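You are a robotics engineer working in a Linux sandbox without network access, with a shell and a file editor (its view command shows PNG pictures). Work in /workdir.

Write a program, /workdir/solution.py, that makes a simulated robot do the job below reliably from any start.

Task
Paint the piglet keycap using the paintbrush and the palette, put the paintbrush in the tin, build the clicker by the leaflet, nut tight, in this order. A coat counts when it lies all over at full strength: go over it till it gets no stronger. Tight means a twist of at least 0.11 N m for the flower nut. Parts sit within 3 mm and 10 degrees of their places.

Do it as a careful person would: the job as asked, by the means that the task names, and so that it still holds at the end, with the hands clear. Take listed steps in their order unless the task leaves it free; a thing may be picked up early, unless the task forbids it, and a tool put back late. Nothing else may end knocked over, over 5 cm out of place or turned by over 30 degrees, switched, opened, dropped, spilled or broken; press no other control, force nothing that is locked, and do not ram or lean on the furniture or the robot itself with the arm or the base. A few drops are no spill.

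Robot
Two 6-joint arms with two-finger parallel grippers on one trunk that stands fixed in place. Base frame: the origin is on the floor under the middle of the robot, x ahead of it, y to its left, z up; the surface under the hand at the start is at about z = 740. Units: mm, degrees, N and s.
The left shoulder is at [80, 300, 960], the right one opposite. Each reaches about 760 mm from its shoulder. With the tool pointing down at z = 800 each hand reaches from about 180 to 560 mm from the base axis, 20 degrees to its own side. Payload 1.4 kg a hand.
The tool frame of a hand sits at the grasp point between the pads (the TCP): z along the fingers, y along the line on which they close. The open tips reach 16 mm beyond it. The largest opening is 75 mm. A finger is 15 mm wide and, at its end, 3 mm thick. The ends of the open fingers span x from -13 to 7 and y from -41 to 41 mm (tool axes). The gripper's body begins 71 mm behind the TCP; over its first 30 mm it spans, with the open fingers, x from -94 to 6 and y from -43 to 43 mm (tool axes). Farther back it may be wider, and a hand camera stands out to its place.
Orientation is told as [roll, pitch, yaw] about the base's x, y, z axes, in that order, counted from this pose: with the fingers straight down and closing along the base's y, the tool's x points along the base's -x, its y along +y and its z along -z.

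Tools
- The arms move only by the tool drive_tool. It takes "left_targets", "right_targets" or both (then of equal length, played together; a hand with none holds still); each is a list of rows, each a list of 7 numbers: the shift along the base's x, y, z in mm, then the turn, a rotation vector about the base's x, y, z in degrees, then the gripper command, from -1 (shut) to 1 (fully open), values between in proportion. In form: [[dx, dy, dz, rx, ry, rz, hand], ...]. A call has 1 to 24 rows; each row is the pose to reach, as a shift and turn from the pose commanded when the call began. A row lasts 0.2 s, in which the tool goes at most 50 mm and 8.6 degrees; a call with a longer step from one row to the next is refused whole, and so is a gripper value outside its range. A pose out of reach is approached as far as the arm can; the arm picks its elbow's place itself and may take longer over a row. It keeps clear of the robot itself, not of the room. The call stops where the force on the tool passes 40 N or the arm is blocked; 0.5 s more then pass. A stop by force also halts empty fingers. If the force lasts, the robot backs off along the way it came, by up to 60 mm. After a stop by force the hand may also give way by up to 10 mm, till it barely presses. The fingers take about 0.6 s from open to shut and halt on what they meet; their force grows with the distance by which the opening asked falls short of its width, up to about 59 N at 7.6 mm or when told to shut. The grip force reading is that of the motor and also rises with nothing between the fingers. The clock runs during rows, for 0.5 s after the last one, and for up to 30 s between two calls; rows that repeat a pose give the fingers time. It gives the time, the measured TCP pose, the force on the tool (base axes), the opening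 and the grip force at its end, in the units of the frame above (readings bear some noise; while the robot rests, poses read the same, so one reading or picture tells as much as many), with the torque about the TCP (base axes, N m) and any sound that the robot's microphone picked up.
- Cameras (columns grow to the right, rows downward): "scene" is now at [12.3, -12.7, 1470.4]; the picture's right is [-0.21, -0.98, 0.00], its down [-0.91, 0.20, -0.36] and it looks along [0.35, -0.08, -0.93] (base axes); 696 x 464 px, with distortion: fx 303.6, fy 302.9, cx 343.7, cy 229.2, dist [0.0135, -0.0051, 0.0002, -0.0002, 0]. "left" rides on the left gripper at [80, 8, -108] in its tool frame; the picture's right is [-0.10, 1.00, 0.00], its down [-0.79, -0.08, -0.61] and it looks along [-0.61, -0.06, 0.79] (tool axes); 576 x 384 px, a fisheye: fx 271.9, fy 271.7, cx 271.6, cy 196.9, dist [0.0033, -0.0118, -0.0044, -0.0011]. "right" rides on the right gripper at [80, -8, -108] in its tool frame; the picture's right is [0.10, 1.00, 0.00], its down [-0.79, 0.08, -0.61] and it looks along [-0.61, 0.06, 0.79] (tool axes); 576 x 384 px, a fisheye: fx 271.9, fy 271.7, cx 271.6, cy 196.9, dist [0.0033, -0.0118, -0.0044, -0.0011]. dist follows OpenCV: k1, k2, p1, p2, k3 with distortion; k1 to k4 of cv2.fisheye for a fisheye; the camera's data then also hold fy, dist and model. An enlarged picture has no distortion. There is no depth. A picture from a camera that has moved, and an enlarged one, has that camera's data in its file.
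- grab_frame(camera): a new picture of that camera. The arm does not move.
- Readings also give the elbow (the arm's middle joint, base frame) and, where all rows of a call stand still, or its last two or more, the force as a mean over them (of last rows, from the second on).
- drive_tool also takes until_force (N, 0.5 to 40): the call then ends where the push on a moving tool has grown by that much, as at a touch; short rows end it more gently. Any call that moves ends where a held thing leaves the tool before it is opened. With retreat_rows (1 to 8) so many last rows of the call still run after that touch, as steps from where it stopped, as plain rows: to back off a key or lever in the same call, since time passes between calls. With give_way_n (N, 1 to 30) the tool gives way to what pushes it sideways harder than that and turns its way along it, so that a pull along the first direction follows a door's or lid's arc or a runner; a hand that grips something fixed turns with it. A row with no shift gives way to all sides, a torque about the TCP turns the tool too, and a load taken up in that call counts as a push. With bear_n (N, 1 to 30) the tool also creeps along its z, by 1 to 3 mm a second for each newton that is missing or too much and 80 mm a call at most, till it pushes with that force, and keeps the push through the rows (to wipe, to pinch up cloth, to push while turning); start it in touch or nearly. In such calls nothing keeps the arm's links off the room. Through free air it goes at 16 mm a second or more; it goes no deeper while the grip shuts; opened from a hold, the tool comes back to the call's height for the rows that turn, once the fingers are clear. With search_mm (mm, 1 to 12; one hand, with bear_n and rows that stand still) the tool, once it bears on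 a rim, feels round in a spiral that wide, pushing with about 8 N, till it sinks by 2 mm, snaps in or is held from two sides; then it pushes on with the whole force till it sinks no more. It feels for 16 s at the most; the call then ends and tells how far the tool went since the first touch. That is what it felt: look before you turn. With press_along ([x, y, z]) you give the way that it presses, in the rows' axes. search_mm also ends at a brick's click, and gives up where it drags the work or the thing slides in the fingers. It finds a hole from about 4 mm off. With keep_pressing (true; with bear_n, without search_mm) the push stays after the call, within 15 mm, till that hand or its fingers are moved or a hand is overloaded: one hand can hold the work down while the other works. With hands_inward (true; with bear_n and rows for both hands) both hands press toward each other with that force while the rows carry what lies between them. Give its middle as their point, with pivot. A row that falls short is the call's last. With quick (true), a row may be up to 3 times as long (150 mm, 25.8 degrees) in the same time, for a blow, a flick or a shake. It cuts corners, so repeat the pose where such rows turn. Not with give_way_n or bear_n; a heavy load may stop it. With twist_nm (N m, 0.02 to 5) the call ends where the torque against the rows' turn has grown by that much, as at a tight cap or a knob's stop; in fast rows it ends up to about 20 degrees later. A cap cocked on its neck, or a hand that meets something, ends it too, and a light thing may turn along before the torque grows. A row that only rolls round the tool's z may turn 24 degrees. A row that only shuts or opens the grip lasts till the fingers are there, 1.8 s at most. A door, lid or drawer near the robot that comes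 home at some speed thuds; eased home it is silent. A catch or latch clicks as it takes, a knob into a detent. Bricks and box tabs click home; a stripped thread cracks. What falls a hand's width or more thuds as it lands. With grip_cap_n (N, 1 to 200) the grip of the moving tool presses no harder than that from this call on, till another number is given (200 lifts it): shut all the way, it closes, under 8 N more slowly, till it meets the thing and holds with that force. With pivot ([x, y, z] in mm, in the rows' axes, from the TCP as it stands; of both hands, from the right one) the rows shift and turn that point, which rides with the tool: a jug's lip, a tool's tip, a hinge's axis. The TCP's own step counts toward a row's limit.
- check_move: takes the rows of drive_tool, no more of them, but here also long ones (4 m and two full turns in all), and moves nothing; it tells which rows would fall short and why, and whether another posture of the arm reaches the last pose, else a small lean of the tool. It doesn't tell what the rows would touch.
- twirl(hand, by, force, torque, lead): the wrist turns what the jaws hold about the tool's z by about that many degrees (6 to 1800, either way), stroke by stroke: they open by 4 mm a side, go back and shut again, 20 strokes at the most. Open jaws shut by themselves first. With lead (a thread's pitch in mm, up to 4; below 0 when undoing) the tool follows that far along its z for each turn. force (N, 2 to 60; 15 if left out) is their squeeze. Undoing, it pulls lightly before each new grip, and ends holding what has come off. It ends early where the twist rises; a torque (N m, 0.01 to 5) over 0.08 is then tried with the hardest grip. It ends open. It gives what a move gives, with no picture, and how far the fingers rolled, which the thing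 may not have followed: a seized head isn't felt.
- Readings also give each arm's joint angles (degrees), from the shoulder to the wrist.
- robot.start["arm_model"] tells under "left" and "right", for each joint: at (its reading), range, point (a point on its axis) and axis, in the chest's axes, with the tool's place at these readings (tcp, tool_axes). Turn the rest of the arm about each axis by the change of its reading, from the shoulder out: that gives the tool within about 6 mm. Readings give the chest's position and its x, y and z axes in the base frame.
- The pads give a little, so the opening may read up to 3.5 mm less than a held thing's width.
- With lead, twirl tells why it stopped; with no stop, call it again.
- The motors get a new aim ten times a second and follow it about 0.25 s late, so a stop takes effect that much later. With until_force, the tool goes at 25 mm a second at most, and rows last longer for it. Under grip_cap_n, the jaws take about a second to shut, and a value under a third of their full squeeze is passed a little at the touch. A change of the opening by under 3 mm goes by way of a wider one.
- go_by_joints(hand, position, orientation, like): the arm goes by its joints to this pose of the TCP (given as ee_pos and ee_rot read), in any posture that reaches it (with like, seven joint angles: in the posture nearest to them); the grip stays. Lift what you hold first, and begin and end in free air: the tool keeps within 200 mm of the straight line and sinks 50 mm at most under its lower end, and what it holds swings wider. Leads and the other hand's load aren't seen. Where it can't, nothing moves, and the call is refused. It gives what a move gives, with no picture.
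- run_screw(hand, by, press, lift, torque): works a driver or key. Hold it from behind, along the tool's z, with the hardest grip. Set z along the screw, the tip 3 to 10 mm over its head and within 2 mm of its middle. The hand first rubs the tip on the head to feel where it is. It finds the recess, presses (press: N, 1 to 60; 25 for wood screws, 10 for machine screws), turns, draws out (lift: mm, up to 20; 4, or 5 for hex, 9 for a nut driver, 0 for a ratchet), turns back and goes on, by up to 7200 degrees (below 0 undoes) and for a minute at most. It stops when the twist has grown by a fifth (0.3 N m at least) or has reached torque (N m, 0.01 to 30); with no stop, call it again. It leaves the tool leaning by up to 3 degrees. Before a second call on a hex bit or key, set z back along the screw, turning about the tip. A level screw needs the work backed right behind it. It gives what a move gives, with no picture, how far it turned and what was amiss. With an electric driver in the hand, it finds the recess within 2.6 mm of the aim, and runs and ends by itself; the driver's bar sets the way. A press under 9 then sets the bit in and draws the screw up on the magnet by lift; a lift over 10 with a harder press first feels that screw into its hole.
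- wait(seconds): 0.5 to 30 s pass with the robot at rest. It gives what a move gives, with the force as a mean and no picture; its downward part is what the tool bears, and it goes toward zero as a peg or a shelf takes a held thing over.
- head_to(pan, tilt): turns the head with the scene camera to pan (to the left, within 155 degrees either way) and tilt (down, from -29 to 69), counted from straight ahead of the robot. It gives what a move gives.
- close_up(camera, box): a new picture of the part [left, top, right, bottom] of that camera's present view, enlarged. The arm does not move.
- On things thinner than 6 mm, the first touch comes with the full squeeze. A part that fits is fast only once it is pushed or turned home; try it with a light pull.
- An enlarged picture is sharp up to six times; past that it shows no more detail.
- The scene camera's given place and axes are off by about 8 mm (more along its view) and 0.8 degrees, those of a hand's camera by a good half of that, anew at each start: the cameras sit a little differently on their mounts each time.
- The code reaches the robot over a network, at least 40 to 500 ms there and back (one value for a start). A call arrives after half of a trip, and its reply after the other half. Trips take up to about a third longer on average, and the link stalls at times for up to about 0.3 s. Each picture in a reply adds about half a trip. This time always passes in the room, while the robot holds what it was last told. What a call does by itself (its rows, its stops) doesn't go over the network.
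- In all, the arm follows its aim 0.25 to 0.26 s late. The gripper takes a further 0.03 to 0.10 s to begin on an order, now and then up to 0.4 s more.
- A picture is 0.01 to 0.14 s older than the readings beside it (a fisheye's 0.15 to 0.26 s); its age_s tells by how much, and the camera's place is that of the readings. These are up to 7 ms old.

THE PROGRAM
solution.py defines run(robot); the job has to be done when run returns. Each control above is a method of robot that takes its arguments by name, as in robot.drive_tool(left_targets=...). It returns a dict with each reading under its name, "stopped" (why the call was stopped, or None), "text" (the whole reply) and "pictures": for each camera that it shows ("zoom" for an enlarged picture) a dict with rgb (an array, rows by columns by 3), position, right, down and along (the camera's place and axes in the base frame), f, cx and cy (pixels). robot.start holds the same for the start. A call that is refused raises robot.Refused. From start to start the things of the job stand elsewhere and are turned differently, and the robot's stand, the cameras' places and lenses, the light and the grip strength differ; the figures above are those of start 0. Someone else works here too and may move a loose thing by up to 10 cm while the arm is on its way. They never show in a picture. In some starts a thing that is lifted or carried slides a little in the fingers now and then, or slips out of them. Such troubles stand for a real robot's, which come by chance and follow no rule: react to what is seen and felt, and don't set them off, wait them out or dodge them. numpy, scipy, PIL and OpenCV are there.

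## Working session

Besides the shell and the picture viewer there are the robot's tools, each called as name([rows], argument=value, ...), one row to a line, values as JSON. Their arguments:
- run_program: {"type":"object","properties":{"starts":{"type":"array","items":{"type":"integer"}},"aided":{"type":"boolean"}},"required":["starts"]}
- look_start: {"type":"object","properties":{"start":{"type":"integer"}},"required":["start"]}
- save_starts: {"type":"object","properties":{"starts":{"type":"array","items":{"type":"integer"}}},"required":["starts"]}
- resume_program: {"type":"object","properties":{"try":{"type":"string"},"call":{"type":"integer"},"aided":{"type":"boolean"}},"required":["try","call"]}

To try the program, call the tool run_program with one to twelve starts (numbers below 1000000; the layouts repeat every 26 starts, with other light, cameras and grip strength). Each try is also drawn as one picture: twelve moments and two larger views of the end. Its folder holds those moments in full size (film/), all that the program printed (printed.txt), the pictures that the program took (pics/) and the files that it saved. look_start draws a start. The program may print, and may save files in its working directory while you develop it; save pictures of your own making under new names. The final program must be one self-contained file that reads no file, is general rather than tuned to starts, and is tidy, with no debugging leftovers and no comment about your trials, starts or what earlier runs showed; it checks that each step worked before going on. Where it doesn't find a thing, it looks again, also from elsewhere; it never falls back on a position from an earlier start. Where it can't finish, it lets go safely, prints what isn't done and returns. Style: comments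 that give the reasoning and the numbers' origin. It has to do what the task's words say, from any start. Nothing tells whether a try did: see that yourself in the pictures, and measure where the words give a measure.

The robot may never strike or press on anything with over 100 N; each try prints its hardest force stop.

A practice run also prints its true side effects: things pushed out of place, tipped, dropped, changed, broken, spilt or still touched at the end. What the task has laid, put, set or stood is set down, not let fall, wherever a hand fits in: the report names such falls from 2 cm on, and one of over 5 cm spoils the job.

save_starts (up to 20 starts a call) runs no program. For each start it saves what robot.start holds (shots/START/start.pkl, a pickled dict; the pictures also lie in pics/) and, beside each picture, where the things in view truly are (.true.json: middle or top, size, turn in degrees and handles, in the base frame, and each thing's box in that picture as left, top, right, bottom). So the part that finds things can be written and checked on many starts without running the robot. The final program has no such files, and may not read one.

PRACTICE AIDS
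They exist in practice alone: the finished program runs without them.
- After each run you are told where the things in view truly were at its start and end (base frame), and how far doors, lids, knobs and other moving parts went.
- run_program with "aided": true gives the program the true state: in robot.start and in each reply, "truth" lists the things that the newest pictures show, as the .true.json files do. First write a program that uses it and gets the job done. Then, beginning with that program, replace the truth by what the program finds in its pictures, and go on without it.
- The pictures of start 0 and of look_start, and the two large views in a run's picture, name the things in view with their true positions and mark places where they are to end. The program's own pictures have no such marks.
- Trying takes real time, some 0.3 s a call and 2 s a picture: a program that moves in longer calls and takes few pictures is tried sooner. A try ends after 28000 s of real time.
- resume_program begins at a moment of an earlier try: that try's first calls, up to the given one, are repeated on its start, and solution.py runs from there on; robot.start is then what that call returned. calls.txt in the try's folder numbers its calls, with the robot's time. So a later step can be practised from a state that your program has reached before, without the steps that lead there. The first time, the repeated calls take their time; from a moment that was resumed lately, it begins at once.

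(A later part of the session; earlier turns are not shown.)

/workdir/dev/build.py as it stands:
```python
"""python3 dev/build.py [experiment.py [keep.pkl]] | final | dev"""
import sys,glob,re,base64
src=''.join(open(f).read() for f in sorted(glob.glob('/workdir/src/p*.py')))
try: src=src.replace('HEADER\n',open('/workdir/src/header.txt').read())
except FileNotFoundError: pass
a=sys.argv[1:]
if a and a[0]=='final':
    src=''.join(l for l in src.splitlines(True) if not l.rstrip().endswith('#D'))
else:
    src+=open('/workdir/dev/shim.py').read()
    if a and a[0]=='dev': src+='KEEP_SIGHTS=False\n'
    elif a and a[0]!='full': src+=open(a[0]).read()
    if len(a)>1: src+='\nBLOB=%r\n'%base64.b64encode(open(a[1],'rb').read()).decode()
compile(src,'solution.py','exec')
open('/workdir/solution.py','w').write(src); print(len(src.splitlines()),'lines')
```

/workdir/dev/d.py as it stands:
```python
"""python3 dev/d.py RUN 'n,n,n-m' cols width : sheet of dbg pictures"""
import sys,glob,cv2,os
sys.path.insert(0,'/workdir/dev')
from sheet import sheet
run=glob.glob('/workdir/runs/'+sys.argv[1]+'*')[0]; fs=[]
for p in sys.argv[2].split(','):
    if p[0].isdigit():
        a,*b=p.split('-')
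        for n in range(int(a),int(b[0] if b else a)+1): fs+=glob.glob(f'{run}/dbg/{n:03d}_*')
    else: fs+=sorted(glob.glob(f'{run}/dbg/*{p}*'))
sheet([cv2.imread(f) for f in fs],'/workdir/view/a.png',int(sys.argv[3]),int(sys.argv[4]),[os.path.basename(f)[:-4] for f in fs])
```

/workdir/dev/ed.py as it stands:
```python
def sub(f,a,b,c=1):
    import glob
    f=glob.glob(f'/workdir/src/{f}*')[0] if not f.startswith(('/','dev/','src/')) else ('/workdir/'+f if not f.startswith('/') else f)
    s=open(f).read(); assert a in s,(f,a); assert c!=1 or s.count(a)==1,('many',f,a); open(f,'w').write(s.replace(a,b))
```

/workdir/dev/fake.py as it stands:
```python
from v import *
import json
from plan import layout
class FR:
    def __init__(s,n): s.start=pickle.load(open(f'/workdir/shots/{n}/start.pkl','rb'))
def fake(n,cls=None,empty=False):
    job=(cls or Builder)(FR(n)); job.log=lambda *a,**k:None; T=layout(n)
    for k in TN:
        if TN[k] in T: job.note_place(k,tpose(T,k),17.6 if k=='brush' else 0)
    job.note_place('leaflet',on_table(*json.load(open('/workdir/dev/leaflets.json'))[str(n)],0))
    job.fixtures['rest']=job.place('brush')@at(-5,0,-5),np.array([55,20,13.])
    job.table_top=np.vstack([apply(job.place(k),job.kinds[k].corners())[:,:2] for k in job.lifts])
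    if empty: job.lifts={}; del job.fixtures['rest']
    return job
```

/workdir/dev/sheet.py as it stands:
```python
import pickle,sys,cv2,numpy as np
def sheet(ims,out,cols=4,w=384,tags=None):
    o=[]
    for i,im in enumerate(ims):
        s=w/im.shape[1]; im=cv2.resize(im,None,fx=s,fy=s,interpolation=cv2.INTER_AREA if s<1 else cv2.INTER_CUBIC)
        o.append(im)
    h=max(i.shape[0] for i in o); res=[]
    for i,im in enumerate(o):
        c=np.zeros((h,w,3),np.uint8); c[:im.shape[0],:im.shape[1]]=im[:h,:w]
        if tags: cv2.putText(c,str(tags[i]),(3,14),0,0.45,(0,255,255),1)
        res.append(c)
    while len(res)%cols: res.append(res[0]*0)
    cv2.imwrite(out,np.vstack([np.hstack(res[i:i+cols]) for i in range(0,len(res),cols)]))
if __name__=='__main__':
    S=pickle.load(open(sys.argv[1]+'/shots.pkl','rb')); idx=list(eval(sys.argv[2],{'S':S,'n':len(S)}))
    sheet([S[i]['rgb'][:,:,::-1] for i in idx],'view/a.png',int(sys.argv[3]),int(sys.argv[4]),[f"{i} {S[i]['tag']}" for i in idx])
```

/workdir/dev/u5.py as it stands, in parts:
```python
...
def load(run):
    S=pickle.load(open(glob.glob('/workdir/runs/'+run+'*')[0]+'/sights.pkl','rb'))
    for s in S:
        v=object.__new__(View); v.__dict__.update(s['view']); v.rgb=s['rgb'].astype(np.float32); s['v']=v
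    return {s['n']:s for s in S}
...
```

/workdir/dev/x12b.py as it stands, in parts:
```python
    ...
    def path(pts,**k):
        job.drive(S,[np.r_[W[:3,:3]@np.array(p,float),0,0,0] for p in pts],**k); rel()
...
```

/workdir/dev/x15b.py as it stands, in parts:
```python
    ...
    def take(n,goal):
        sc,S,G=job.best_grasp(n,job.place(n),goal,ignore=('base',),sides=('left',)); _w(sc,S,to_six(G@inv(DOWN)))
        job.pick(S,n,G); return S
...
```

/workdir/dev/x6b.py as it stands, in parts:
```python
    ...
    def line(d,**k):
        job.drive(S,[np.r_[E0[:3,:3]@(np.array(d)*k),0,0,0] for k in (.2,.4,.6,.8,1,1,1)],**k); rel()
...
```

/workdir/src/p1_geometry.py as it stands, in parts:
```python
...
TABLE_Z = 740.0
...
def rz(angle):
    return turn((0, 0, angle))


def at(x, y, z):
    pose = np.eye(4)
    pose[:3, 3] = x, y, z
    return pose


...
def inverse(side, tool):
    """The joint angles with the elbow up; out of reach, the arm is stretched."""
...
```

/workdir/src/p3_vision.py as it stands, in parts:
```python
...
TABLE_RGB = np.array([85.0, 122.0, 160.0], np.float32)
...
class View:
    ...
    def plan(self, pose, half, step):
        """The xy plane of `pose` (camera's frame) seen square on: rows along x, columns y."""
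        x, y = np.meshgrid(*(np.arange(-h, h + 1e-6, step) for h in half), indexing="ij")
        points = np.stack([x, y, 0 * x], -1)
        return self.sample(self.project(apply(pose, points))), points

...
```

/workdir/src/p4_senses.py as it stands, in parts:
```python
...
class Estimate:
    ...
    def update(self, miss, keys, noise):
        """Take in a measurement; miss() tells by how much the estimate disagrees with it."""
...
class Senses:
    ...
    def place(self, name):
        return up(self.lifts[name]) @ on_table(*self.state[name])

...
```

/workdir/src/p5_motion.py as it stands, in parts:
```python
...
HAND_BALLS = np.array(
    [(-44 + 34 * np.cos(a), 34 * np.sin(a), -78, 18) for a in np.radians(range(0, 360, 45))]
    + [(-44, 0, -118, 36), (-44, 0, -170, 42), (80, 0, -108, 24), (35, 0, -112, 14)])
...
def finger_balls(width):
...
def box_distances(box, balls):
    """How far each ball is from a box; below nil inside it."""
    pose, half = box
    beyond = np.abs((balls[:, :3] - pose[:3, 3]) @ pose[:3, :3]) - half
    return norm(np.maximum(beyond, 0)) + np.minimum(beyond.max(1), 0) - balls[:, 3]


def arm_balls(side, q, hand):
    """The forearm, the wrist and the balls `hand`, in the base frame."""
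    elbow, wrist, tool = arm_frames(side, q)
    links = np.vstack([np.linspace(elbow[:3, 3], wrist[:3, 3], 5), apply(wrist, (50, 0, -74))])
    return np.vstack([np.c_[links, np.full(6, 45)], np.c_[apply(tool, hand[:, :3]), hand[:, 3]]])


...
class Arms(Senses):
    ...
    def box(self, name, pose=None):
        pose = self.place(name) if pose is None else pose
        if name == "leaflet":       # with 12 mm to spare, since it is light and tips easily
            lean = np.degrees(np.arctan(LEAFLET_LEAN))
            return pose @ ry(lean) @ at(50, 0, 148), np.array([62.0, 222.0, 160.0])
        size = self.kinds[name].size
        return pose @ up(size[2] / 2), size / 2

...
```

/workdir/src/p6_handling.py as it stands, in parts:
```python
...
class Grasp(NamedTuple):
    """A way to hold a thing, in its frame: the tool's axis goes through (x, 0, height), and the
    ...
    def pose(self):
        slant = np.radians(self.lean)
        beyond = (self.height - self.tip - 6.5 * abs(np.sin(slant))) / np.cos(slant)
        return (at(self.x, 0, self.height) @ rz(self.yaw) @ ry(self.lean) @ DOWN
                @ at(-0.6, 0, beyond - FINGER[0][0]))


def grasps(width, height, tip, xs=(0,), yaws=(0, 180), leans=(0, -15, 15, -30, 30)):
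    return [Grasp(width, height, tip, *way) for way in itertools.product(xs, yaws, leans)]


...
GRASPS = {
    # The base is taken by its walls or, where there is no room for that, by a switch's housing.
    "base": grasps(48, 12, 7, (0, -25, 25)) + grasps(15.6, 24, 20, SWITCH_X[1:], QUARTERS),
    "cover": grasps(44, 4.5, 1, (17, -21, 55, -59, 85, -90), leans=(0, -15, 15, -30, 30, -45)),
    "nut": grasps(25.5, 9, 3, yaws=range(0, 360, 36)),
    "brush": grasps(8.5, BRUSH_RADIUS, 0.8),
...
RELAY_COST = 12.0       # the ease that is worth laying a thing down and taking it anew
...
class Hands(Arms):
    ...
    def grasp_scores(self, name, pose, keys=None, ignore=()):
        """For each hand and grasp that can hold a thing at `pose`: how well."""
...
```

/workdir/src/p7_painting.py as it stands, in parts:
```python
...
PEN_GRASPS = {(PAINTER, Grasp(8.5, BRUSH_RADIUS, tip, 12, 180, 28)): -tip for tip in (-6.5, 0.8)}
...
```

```bash
cd /workdir/dev; cat > w3.py <<'EOF'
from fake import *
def why(job,side,tool,opening,ign):
    q=inverse(side,tool); b=arm_balls(side,q,np.vstack([HAND_BALLS,finger_balls(opening)]))
    bx={**job.fixtures,**{n:job.box(n) for n in job.lifts}}
    d={n:(round(box_distances(x,b).min()),int(box_distances(x,b).argmin())) for n,x in bx.items() if n not in ign}
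    return np.round(q),sorted(d.items(),key=lambda a:a[1])[:2]
if __name__=='__main__':
  for n in range(26):
    job=fake(n); g=list(PEN_GRASPS)[0][1]
    sc=job.grasp_scores('brush',job.place('brush'),PEN_GRASPS).get(('right',g),-99)
    if sc<5: print(n,round(sc),job.state['brush'],why(job,'right',job.place('brush')@g.pose(),g.opening,('brush','rest')))
  job=fake(13)
  for g in GRASPS['cow']:
    if g.lean in(-30,-15,0,30): print(g.yaw,g.lean,why(job,'left',job.place('cow')@g.pose(),g.opening,('cow',)))
  for yaw in(180,90):
    for lean in(-30,-45,-60): print('rake',yaw,lean,why(job,'left',job.place('cow')@rz(yaw)@Grasp(0,2,2,36,0,lean).pose(),13,('cow',)))
EOF
python3 w3.py
```

```text
6 -7 [ 463. -365.  111.] (array([-21.,  68.,  59.,  73.,  21., -45.]), [('palette', (31, 60)), ('tin', (61, 23))])
21 2 [ 552. -197.   93.] (array([ -1.,  68.,  57.,  57.,  28., -86.]), [('palette', (49, 54)), ('leaflet', (71, 22))])
23 2 [ 412. -391.   88.] (array([-30.,  51.,  92.,  51.,  25., -59.]), [('tin', (8, 55)), ('palette', (23, 30))])
0 0 (array([ -20.,   68.,   50.,   62.,   -0., -175.]), [('leaflet', (-19, 16)), ('base', (53, 54))])
0 -15 (array([ -20.,   86.,   14.,   96.,   -1., -176.]), [('leaflet', (-12, 16)), ('base', (61, 48))])
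0 -30 (array([ -19.,   87.,   14.,  109.,   -2., -176.]), [('leaflet', (3, 16)), ('base', (58, 64))])
0 30 (array([ -21.,   49.,  103.,   -2.,    3., -175.]), [('leaflet', (-2, 40)), ('base', (46, 68))])
90 0 (array([-24.,  86.,  14.,  80.,  -0., -81.]), [('leaflet', (-11, 42)), ('base', (28, 55))])
90 -15 (array([-19.,  85.,  14.,  80., -15., -86.]), [('leaflet', (-7, 62)), ('base', (50, 55))])
90 -30 (array([-14.,  86.,  14.,  81., -30., -91.]), [('leaflet', (-6, 48)), ('cover', (60, 16))])
90 30 (array([-32.,  91.,  14.,  85.,  28., -70.]), [('base', (-14, 67)), ('leaflet', (7, 42))])
180 0 (array([-19.,  86.,  14.,  80.,  -0.,   4.]), [('leaflet', (-17, 67)), ('base', (57, 59))])
180 -15 (array([-20.,  79.,  27.,  59.,   1.,   5.]), [('leaflet', (-38, 67)), ('base', (75, 65))])
180 -30 (array([-20.,  57.,  74.,  19.,   3.,   4.]), [('leaflet', (-15, 55)), ('base', (61, 71))])
180 30 (array([-19.,  91.,  14., 105.,  -2.,   3.]), [('leaflet', (7, 5)), ('nut', (12, 22))])
270 0 (array([-15.,  86.,  14.,  80.,  -0.,  90.]), [('leaflet', (2, 71)), ('cover', (64, 54))])
270 -15 (array([-20.,  85.,  14.,  82.,  15.,  95.]), [('leaflet', (-9, 65)), ('base', (47, 16))])
270 -30 (array([-25.,  86.,  14.,  86.,  30., 101.]), [('leaflet', (-7, 59)), ('base', (11, 16))])
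270 30 (array([ -6.,  91.,  14.,  81., -30.,  80.]), [('cover', (14, 66)), ('leaflet', (16, 23))])
rake 180 -30 (array([-20.,  65.,  58.,  27.,   2.,   4.]), [('leaflet', (-24, 67)), ('base', (76, 16))])
rake 180 -45 (array([-20.,  55.,  87.,  -6.,   4.,   4.]), [('leaflet', (-13, 61)), ('nut', (70, 16))])
rake 180 -60 (array([-21.,  53., 104., -37.,   5.,   3.]), [('leaflet', (2, 49)), ('nut', (59, 16))])
rake 90 -30 (array([-18.,  86.,  14.,  79., -30., -87.]), [('leaflet', (-7, 18)), ('base', (61, 49))])
rake 90 -45 (array([-13.,  88.,  14.,  81., -45., -93.]), [('leaflet', (-3, 18)), ('cover', (38, 16))])
rake 90 -60 (array([  -8.,   91.,   14.,   86.,  -59., -103.]), [('leaflet', (8, 22)), ('cover', (15, 16))])
```

```bash
cd /workdir/dev; python3 - <<'EOF'
from ed import sub
sub('p5','''        least = min(box_distances(box, balls).min() for box in self.boxes)
''','''        least = min(box_distances(box, balls).min() for box in self.boxes)
        # Only the fingers and their load come near the table.
        body = arm_balls(self.side, q, HAND_BALLS)
        least = min(least, (body[:, 2] - body[:, 3]).min() - TABLE_Z)
''')
sub('p5','''        body = arm_balls(self.side, q, HAND_BALLS)
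''','''        body = balls[:len(balls) - len(self.hand) + len(HAND_BALLS)]
''')
sub('p6','def grasps(width, height, tip, xs=(0,), yaws=(0, 180), leans=(0, -15, 15, -30, 30)):\n    return [Grasp(width, height, tip, *way) for way in itertools.product(xs, yaws, leans)]','''def grasps(width, height, tip, xs=(0,), yaws=(0, 180)):
    return [Grasp(width, height, tip, *way)
            for way in itertools.product(xs, yaws, (0, -15, 15, -30, 30, -42))]''')
sub('p6',', leans=(0, -15, 15, -30, 30, -45))',')')
sub('p6','QUARTERS, (-30, -45))','QUARTERS, (-30, -42))')
sub('p6','''RELAY_COST = 12.0       # the ease that is worth laying a thing down and taking it anew
''','')
sub('p6','''        if score < max(here.values()) + max(wanted.values()) - RELAY_COST:''','''        # The ease that is worth laying a thing down. A brush on the table is hard to take.
        cost = 40 if name == "brush" else 12
        if score < max(here.values()) + max(wanted.values()) - cost:''')
sub('p6','other - RELAY_COST > score','other - cost > score')
EOF
OMP_NUM_THREADS=1 SHOW=rake,grip timeout 570 python3 dry.py 13 15 6 10 5 2>&1 | sed 's/Grasp(width=[^)]*x=/(/g; s/relay piglet -inf[^|]*|//g' | cut -c1-900 | sort -n; cd ..; python3 dev/build.py full
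```

```text
5 OK 296 2684 7s grip l piglet (0, 270, -15) 12 | grip r brush (12, 180, 28) 9 | grip l piglet (0, 180, -15) 12 | grip l piglet (0, 90, -15) 12 | grip l piglet (0, 0, -15) 12 | grip r base (-2.0, 0, -15) 9 | grip l cover (-21, 0, 0) 10 | grip l nut (0, 324, 0) 15 | grip r base (-85, 0, -30) 5 | grip l hen (0, 0, 0) 7 | grip l cow (0, 0, -30) 9 | grip l cow (0, 0, 0) 14 | grip l panda (0, 180, 0) 15 | grip l piglet (0, 180, 0) 9
6 OK 336 3010 33s grip r piglet (0, 90, 0) 14 | grip l piglet (0, 270, -15) 7 | grip r brush (12, 180, 28) -7 | grip l piglet (0, 0, -15) 9 | grip l piglet (0, 90, -15) 9 | grip l piglet (0, 180, -15) 9 | grip r base (-2.0, 90, 0) 12 | grip l cover (55, 180, -42) 3 | grip l cover (-21, 0, 0) 2 | grip l nut (0, 324, -30) 9 | grip l base (-85, 0, -30) 5 | grip l hen (0, 0, -30) 2 | grip r cow (0, 0, -15) 9 | grip l cow (0, 0, -15) 9 | grip l panda (0, 0, -15) 12 | grip l piglet (0, 180, 0) 15 | grip l piglet (0, 0, -30) 9
10 OK 318 2907 34s grip l piglet (0, 270, -15) 12 | grip r brush (12, 180, 28) 7 | grip l piglet (0, 0, -15) 12 | grip l piglet (0, 90, -15) 12 | grip l piglet (0, 180, -15) 12 | grip r base (-2.0, 180, 0) 5 | grip l cover (-21, 0, 0) 10 | grip l nut (0, 144, 0) 15 | grip l base (-85, 0, -30) 4 | grip l hen (0, 0, 0) 15 | grip l cow (0, 0, 0) 3 | grip l panda (0, 90, 0) 14 | grip l panda (0, 0, 0) 12 | grip l piglet (0, 180, 0) 15 | grip l piglet (0, 0, -15) 12
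13 BAD 252 2361 8s grip l piglet (0, 180, -15) 11 | grip r brush (12, 180, 28) 9 | grip l piglet (0, 270, -15) 11 | grip l piglet (0, 0, -15) 11 | grip l piglet (0, 90, -15) 11 | grip r base (-2.0, 90, -30) 9 | grip l cover (-21, 0, 0) 14 | grip l nut (0, 180, 0) 15 | grip l base (-85, 0, -30) 5 | grip l hen (0, 0, 0) 7 | FAIL click the cow on: the cow is out of reach
15 OK 299 2826 7s grip l piglet (0, 0, -15) 6 | grip r brush (12, 180, 28) 9 | grip l piglet (0, 270, -15) 9 | grip l piglet (0, 180, -15) 7 | grip l piglet (0, 90, -15) 7 | grip r base (-25, 0, -15) 10 | rake left cover 9 [0, 29, 19, -110, 110, 30] | grip l cover (17, 180, 0) 10 | grip l nut (0, 180, 0) 15 | grip r base (-85, 0, -30) 5 | grip l hen (0, 180, -15) 12 | grip l cow (0, 180, -15) 8 | grip l panda (0, 180, 0) 14 | grip l piglet (0, 180, 0) 15
2149 lines
```

run_program(starts=[25], aided=true)

```text
start 25: the program ran to its end; ended at 364 s after 205 calls; force stops 0; side effects: none; picture: runs/038_start25/film.png
truly, at the start (base frame, mm): paintbrush middle [385.0, -336.0, 762.0], turned 28.0 degrees; piglet keycap middle [383.0, 106.0, 747.0], turned -23.0 degrees; palette middle [410.0, -93.0, 745.0], turned -26.0 degrees; tin top [267.0, -255.0, 744.0], turned -94.0 degrees; clicker base middle [306.0, 28.0, 759.0], turned -169.0 degrees; clicker cover middle [473.0, 226.0, 744.0], turned -80.0 degrees; flower nut middle [343.0, 368.0, 747.0], turned -42.0 degrees; hen keycap middle [350.0, 240.0, 747.0], turned 10.0 degrees; cow keycap middle [361.0, 183.0, 747.0], turned -88.0 degrees; panda keycap middle [299.0, 140.0, 747.0], turned 128.0 degrees; brush rest middle [387.0, -340.0, 752.0], turned -62.0 degrees; tin middle [267.0, -255.0, 749.0], turned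 -94.0 degrees; first switch stem middle [383.0, 42.0, 774.0], slid to -0.0 (shut 0.0, open 3.0); second switch stem middle [345.0, 35.0, 774.0], slid to -0.0 (shut 0.0, open 3.0); third switch stem middle [308.0, 28.0, 774.0], slid to -0.0 (shut 0.0, open 3.0); fourth switch stem middle [271.0, 21.0, 774.0], slid to -0.0 (shut 0.0, open 3.0)
truly, at the end (base frame, mm): paintbrush middle [488.0, -317.0, 745.0], turned 1.0 degrees; piglet keycap middle [320.0, 304.0, 747.0], turned -44.0 degrees; palette middle [411.0, -93.0, 745.0], turned -27.0 degrees; tin top [267.0, -255.0, 744.0], turned -94.0 degrees; clicker base middle [306.0, 28.0, 759.0], turned -169.0 degrees; clicker cover middle [473.0, 226.0, 744.0], turned -80.0 degrees; flower nut middle [343.0, 368.0, 747.0], turned -42.0 degrees; hen keycap middle [350.0, 240.0, 747.0], turned 10.0 degrees; cow keycap middle [361.0, 183.0, 747.0], turned -88.0 degrees; panda keycap middle [299.0, 140.0, 747.0], turned 128.0 degrees; brush rest middle [387.0, -340.0, 752.0], turned -62.0 degrees; tin middle [267.0, -255.0, 749.0], turned -94.0 degrees
truly, parts that move: first switch stem slides from 0 (shut) to 3 (open) mm: -0 at the start, -0 to -0 on the way, -0 at the end; second switch stem slides from 0 (shut) to 3 (open) mm: -0 at the start, -0 to -0 on the way, -0 at the end; third switch stem slides from 0 (shut) to 3 (open) mm: -0 at the start, -0 to -0 on the way, -0 at the end; fourth switch stem slides from 0 (shut) to 3 (open) mm: -0 at the start, -0 to -0 on the way, -0 at the end
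paint the piglet's first wall: the coat has stopped short of full strength
paint the piglet's first wall: row 1 steps farther than a row can; nothing moved
paint the piglet's first wall: no paint is to be seen on the brush
paint the piglet's first wall: the right arm has no free way
paint the piglet's first wall: the right arm has no free way
paint the piglet's first wall: the palette is not where it was
Not done: paint the piglet's first wall; paint the piglet's second wall; paint the piglet's third wall; paint the piglet's fourth wall; put the brush in the tin; lay the piglet down; make room to build; put the cover on; put the nut on; tighten the nut; click the hen on; click the cow on; click the panda on; click the piglet on; take the hands away
```

```bash
cd /workdir && cat > dev/l.sh <<'EOF'
#!/bin/bash
# l.sh RUN [pattern-to-keep] : log without drive lines
grep -v -E '   >|   text|route|  truth|candidate|KEEP' /workdir/runs/$1*/log.txt | grep -E "${2:-.}" | cut -c1-${3:-170}
EOF
chmod +x dev/l.sh; dev/l.sh 038 'STEP|TROUBLE|aim|coat|dipped|not there|END|Error|line|site|tin|hover|height|stroke|pressed|part|relay' | head -150
```

```text
[0 0] STEP look over the table 
[7 4] see scene tin share 0.96 seen 1.00 chi 9 [-0.01  0.01  1.23 -0.54 -0.26  0.  ] [0.39 0.52 1.21 0.31 0.33 0.15] #8
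[14 4] STEP calibrate the left arm 
[32 34] STEP calibrate the right arm 
[53 58] STEP paint the piglet's first wall 
[53 58] relay piglet -1.01 11.16 [380. 120. 740.   0.   0. -90.] ('left', Grasp(width=29, height=7, tip=2, x=0, yaw=90, lean=0)) 
[100 133] dipped at [-35.65   4.56  10.21] 
[111 154] aim [ 2.  0. -6.] tip [ 4.03 -2.62  2.7 ] seen [-6.75  2.5 ] 
[114 158] aim [ 7.   -5.12 -4.3 ] tip [ 7.78 -7.02  2.64] seen [-1.75 -6.  ] 
[117 162] aim [ 7.25 -1.02 -4.36] tip [ 8.19 -3.17  2.44] seen [-4.25  0.  ] 
[120 166] aim [10.   -3.17 -4.56] tip [11.42 -4.96  2.6 ] seen [-1.25 -2.75] 
[123 176] coat 90 [ 9.75 -2.21 -4.4 ] [28 43 26 -4] [53 89 72 67] 0 
[126 187] coat 90 [ 8.25 -2.21 -4.4 ] [27 43 28 -3] [52 90 92 82] 0 
[129 198] coat 90 [ 6.75 -2.21 -4.4 ] [28 42 27 -3] [ 53  91  91 155] 0 
[132 208] coat 90 [ 5.25 -2.21 -4.4 ] [28 41 26 -4] [ 54  89  91 155] 1 
[135 219] coat 90 [ 3.75 -2.21 -4.4 ] [28 41 27 -2] [ 56  88  91 155] 2 
[138 230] coat 90 [ 2.25 -2.21 -4.4 ] [29 42 27 -3] [ 54  90  92 156] 3 
[139 231] TROUBLE paint the piglet's first wall the coat has stopped short of full strength 
[139 231] STEP paint the piglet's first wall 
[144 243] TROUBLE paint the piglet's first wall row 1 steps farther than a row can; nothing moved 
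[144 243] STEP paint the piglet's first wall 
[150 253] dipped at [-34.81   3.29   4.49] 
[161 277] aim [ 2.  0. -6.] tip [ 4.44 -5.17  4.03] seen None 
[161 277] TROUBLE paint the piglet's first wall no paint is to be seen on the brush 
[161 277] STEP paint the piglet's first wall 
[169 299] dipped at [-34.44   1.39   0.46] 
[172 304] TROUBLE paint the piglet's first wall the right arm has no free way 
[172 304] STEP paint the piglet's first wall 
[179 318] dipped at [-32.63   2.03  -0.18] 
[182 323] TROUBLE paint the piglet's first wall the right arm has no free way 
[182 323] STEP paint the piglet's first wall 
[185 329] not there right palette 0.90 9 [0.76 0.8  0.66 0.21 0.2  0.41] #90
[186 329] TROUBLE paint the piglet's first wall the palette is not where it was 
[186 329] STEP let go 
[186 329] STEP take the hands away 
[204 364] END real 328.50
```

```bash
cd /workdir; ls runs/038*/dbg | sed -n '42,95p' | tr '\n' ' '; grep -n -E 'in hand right|dipped' runs/038*/log.txt | cut -c1-220; sed -n '/^\[9[3-9] /p;/^\[10[0-2] /p' runs/038*/log.txt | cut -c1-210; python3 dev/d.py 038 'tuft,wall' 6 260
```

```text
042_see_right_palette.jpg 043_see_right_cover.jpg 044_candidate_right_base.jpg 045_see_right_base.jpg 046_see_right_palette.jpg 047_see_right_cover.jpg 048_candidate_right_base.jpg 049_see_right_base.jpg 050_see_right_cover.jpg 051_see_left_piglet.jpg 052_see_left_piglet.jpg 053_inhand_left_piglet.jpg 054_inhand_left_piglet.jpg 055_see_left_piglet.jpg 056_see_left_piglet.jpg 057_see_left_piglet.jpg 058_inhand_left_piglet.jpg 059_see_right_brush.jpg 060_see_right_brush.jpg 061_inhand_right_brush.jpg 062_see_right_palette.jpg 063_inhand_right_brush.jpg 064_inhand_left_piglet.jpg 065_inhand_right_brush.jpg 066_wall.jpg 067_tuft.jpg 068_tuft.jpg 069_tuft.jpg 070_tuft.jpg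 071_wall.jpg 072_wall.jpg 073_wall.jpg 074_wall.jpg 075_wall.jpg 076_wall.jpg 077_see_right_palette.jpg 078_inhand_right_brush.jpg 079_see_right_palette.jpg 080_inhand_right_brush.jpg 081_inhand_left_piglet.jpg 082_inhand_right_brush.jpg 083_tuft.jpg 084_see_right_palette.jpg 085_inhand_right_brush.jpg 086_inhand_left_piglet.jpg 087_see_right_palette.jpg 088_inhand_right_brush.jpg 089_inhand_left_piglet.jpg 090_notthere_right_palette.jpg 091_inhand_left_piglet.jpg 092_see_left_piglet.jpg 093_inhand_right_brush.jpg 094_see_right_brush.jpg 160:[91 114] in hand right brush 0.76 50 [ 0.75  0.48  1.45 -0.   -4.66  0.01] [0.27 0.18 1.59 0.01 1.96 0.22] [  10.23   -0.48   -3.22   36.41   -0.   -176.27] #61
168:[96 123] in hand right brush 0.67 44 [ 0.   -0.69  0.67  0.   -1.74  0.72] [2.   0.2  1.6  0.01 1.91 0.22] [   9.93    0.24   -2.59   33.45   -0.3  -176.07] #63
173:[100 133] dipped at [-35.65   4.56  10.21] 
181:[106 148] in hand right brush 0.61 44 [ 5.79 -0.2  -6.66 -0.11 -2.34 -0.53] [0.6  0.32 3.43 0.03 5.35 0.48] [   6.99    0.35  -10.91   29.93    0.01 -177.22] #65
234:[144 243] in hand right brush 0.90 63 [  1.06   0.26   6.3    0.   -14.35   0.08] [0.56 0.25 2.71 0.03 3.15 0.29] [   3.94    0.07   -5.38    7.65   -0.06 -179.51] #78
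241:[147 245] in hand right brush 0.83 57 [ 0.25  0.02  0.28  0.   -0.64  0.07] [0.41 0.16 1.51 0.01 1.75 0.19] [   3.65    0.05   -5.1     6.66   -0.07 -179.47] #80
245:[150 253] dipped at [-34.81   3.29   4.49] 
254:[157 271] in hand right brush 0.54 37 [-2.31  0.07 -0.93  0.01  2.56 -0.68] [0.88 0.33 3.16 0.03 4.64 0.49] [  6.03  -0.    -5.87 -10.68   0.04 179.41] #82
269:[166 291] in hand right brush 0.81 55 [ 1.91 -0.    2.15 -0.   -4.45  0.48] [0.43 0.16 1.47 0.01 1.7  0.18] [   3.88    0.01   -3.95    3.72   -0.07 -179.76] #85
273:[169 299] dipped at [-34.44   1.39   0.46] 
287:[176 310] in hand right brush 0.77 51 [ 0.56  0.1   1.68  0.   -5.95  0.04] [0.48 0.19 1.46 0.01 1.65 0.2 ] [   3.2    -0.09   -2.22   -5.61   -0.08 -179.66] #88
291:[179 318] dipped at [-32.63   2.03  -0.18] 
323:[197 350] in hand right brush 0.79 49 [-0.56  0.38  1.13 -0.   -4.5  -0.36] [0.49 0.18 1.47 0.01 1.53 0.19] [  3.82  -0.47  -1.12  12.67   0.12 179.44] #93
[93 121]    > drive r 22 [-1.4, 206.5, 33.9, 23.1, -57.1, 120.6, -1.0]  => [375.8, -130.2, 831.9] [18.5, -19.0, 68.9] F [-5.5, -0.4, -0.4] T [0.05, -0.03, -0.07] w 7.90 56.30 
[94 123]    > drive r 8 [-23.8, 97.0, 16.8, 11.2, -17.9, 42.8, -1.0]  => [353.3, -33.8, 847.4] [-1.1, -29.0, 120.1] F [-4.2, -1.6, -1.1] T [-0.01, -0.05, -0.07] w 7.90 56.00 
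[95 123] see right palette share 0.82 seen 0.38 chi 3 [ 1.47 -0.3   0.37  0.32 -0.57 -0.33] [0.13 0.14 0.36 0.29 0.28 0.16] #62
[96 123] in hand right brush 0.67 44 [ 0.   -0.69  0.67  0.   -1.74  0.72] [2.   0.2  1.6  0.01 1.91 0.22] [   9.93    0.24   -2.59   33.45   -0.3  -176.07] #63
[97 126]    > drive r 7 [-2.2, 5.9, -14.1, 1.6, 1.0, -0.2, -1.0]  => [352.2, -25.7, 839.6] [-2.3, -30.8, 120.9] F [0.4, -0.7, 0.8] T [-0.02, 0.02, 0.0] w 7.90 55.90 
[98 128]    > drive r 7 [-1.1, -2.2, -6.3, -0.5, 1.0, -0.4, -1.0]  => [351.1, -27.5, 833.1] [-0.9, -30.9, 119.8] F [-0.5, 0.5, 0.7] T [-0.01, 0.0, 0.0] w 7.90 56.00 
[99 130]    > drive r 7 [0.1, -0.3, -17.8, 0.0, -0.0, 0.0, -1.0]  => [350.7, -25.4, 827.5] [-1.1, -31.5, 119.4] F [-0.2, 0.4, 7.9] T [-0.38, -0.15, -0.02] w 7.90 55.70 
[100 133]    > drive r 13 [-0.0, 0.0, 0.0, 0.0, 0.0, 0.0, -1.0]  => [349.0, -23.1, 825.3] [-1.3, -32.5, 119.8] F [-6.2, -2.0, 6.2] T [-0.16, -0.21, 0.02] w 8.00 56.00 
[100 133] dipped at [-35.65   4.56  10.21] 
[101 135]    > drive r 7 [0.0, 0.0, 50.0, 0.0, 0.0, 0.0, -1.0]  => [347.6, -27.1, 858.7] [0.2, -31.7, 119.1] F [0.3, -0.4, -0.6] T [0.03, 0.03, 0.0] w 8.00 55.90 
[101 135] route left 0 0 7.36 
[102 138]    > drive l 13 [9.8, -155.1, 33.3, -10.4, 22.3, 77.7, -1.0]  => [333.0, 79.4, 895.8] [6.9, 21.7, 83.3] F [-0.3, 0.5, -0.3] T [0.04, -0.02, -0.02] w 28.10 56.00 
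```

View /workdir/view/a.png

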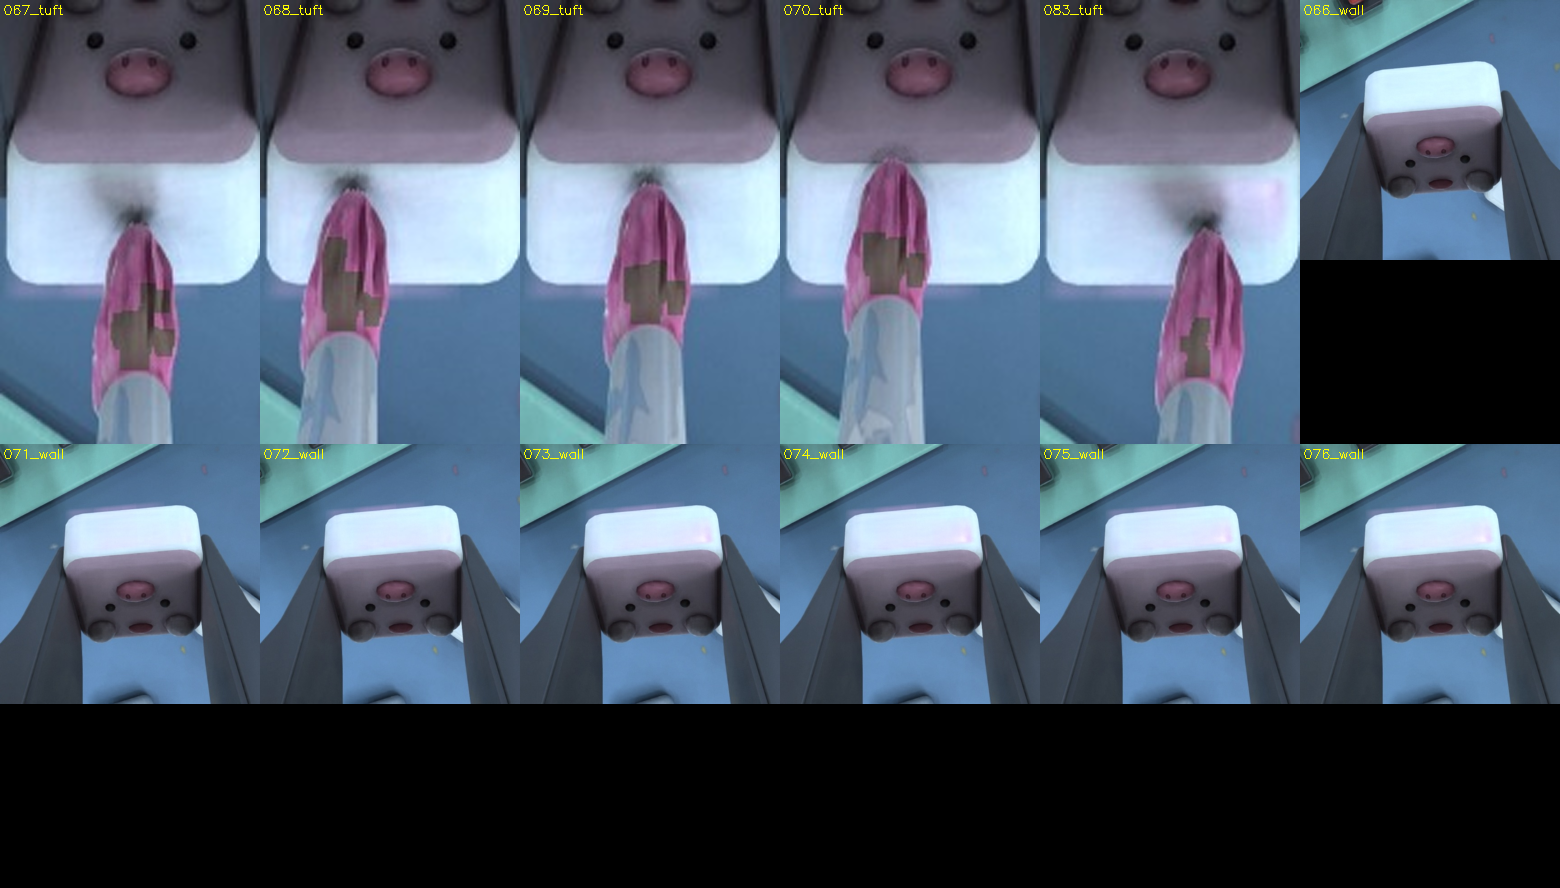

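```bash
cd /workdir && python3 - <<'EOF'
import sys,pickle
sys.path.insert(0,'dev')
from v import *
def mk(s):
    v=object.__new__(View); v.__dict__.update(s['view']); v.rgb=s['rgb'].astype(np.float32); return v
ims=[]
for run,tags in (('027',('tuft',)),('026',('dipped','in hand','right')),('038',('in hand',))):
    S=pickle.load(open(glob.glob(f'runs/{run}*/sights.pkl')[0],'rb')); ref=None
    for s in S:
        if s['a'][0] in tags and 'right' in s['loads'] and (s['a'][0]!='in hand' or s['a'][1]=='right'):
            v=mk(s); ref=s['loads']['right'][1] if ref is None else ref
            im,P=v.plan(ref@at(70,0,4.4),(40,12),0.2); im=np.ascontiguousarray(im[::-1,:,::-1].clip(0,255).astype(np.uint8))
            for x in (53,83,97): cv2.line(im,(0,int((110-x)*5)),(20,int((110-x)*5)),(0,255,0))
            cv2.putText(im,f"{run}#{s['n']}",(2,395),0,.5,(0,255,255)); ims.append(im)
            if run=='038' and s['n']<70 or run=='027' and s['n']==3:
                t=v.plan(ref@at(90,0,4.4),(4,2),0.5)[0].reshape(-1,3); L=(np.log(t+4)-np.log(TABLE_RGB+4))/1.33
                print(run,s['n'],np.percentile(L[:,0]-L[:,1],(10,50,90)),np.percentile(L[:,2]-L[:,1],(10,50,90)))
S=pickle.load(open(glob.glob('runs/038*/sights.pkl')[0],'rb'))
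im=cv2.imread(glob.glob('runs/038*/dbg/067*')[0])[:,:,::-1].astype(float); L=(np.log(im+4)-np.log(TABLE_RGB+4))/1.33
for r in range(92,135,6): print(r,(L[r,50:66:3,0]-L[r,50:66:3,1]),(L[r,50:66:3,2]-L[r,50:66:3,1]))
print('top',(L[50:68:4,57,0]-L[50:68:4,57,1]),(L[50:68:4,57,2]-L[50:68:4,57,1]))
n=len(ims); ims+=[ims[0]*0]*(-n%11)
cv2.imwrite('view/a.png',np.vstack([np.hstack(ims[i:i+11]) for i in range(0,len(ims),11)]))
EOF
```

```text
027 3 [0.62 0.68 0.74] [0.11 0.14 0.19]
038 61 [0.11 0.18 0.2 ] [-0.14 -0.12 -0.07]
038 63 [0.09 0.15 0.18] [-0.13 -0.11 -0.06]
038 65 [0.08 0.16 0.43] [-0.13 -0.08 -0.02]
92 [0.19 0.2  0.22 0.22 0.23 0.16] [-0.12 -0.12 -0.12 -0.11 -0.11 -0.09]
98 [0.18 0.22 0.36 0.42 0.39 0.26] [-0.09 -0.11 -0.06 -0.03 -0.05 -0.07]
104 [0.27 0.58 0.58 0.58 0.59 0.64] [-0.08  0.08  0.07  0.06  0.05  0.14]
110 [0.57 0.56 0.55 0.66 0.68 0.85] [0.08 0.06 0.05 0.1  0.14 0.26]
116 [0.5  0.61 0.64 0.66 0.76 0.84] [0.01 0.08 0.1  0.11 0.19 0.2 ]
122 [0.6  0.7  0.69 0.64 0.59 0.72] [0.08 0.13 0.15 0.08 0.03 0.11]
128 [0.69 0.66 0.68 0.56 0.43 0.46] [ 0.14  0.12  0.17  0.03 -0.16 -0.2 ]
134 [0.62 0.57 0.56 0.45 0.33 0.43] [ 0.08 -0.   -0.01 -0.08 -0.22 -0.17]
top [0.32 0.31 0.31 0.31 0.32] [-0.07 -0.07 -0.08 -0.07 -0.07]
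```

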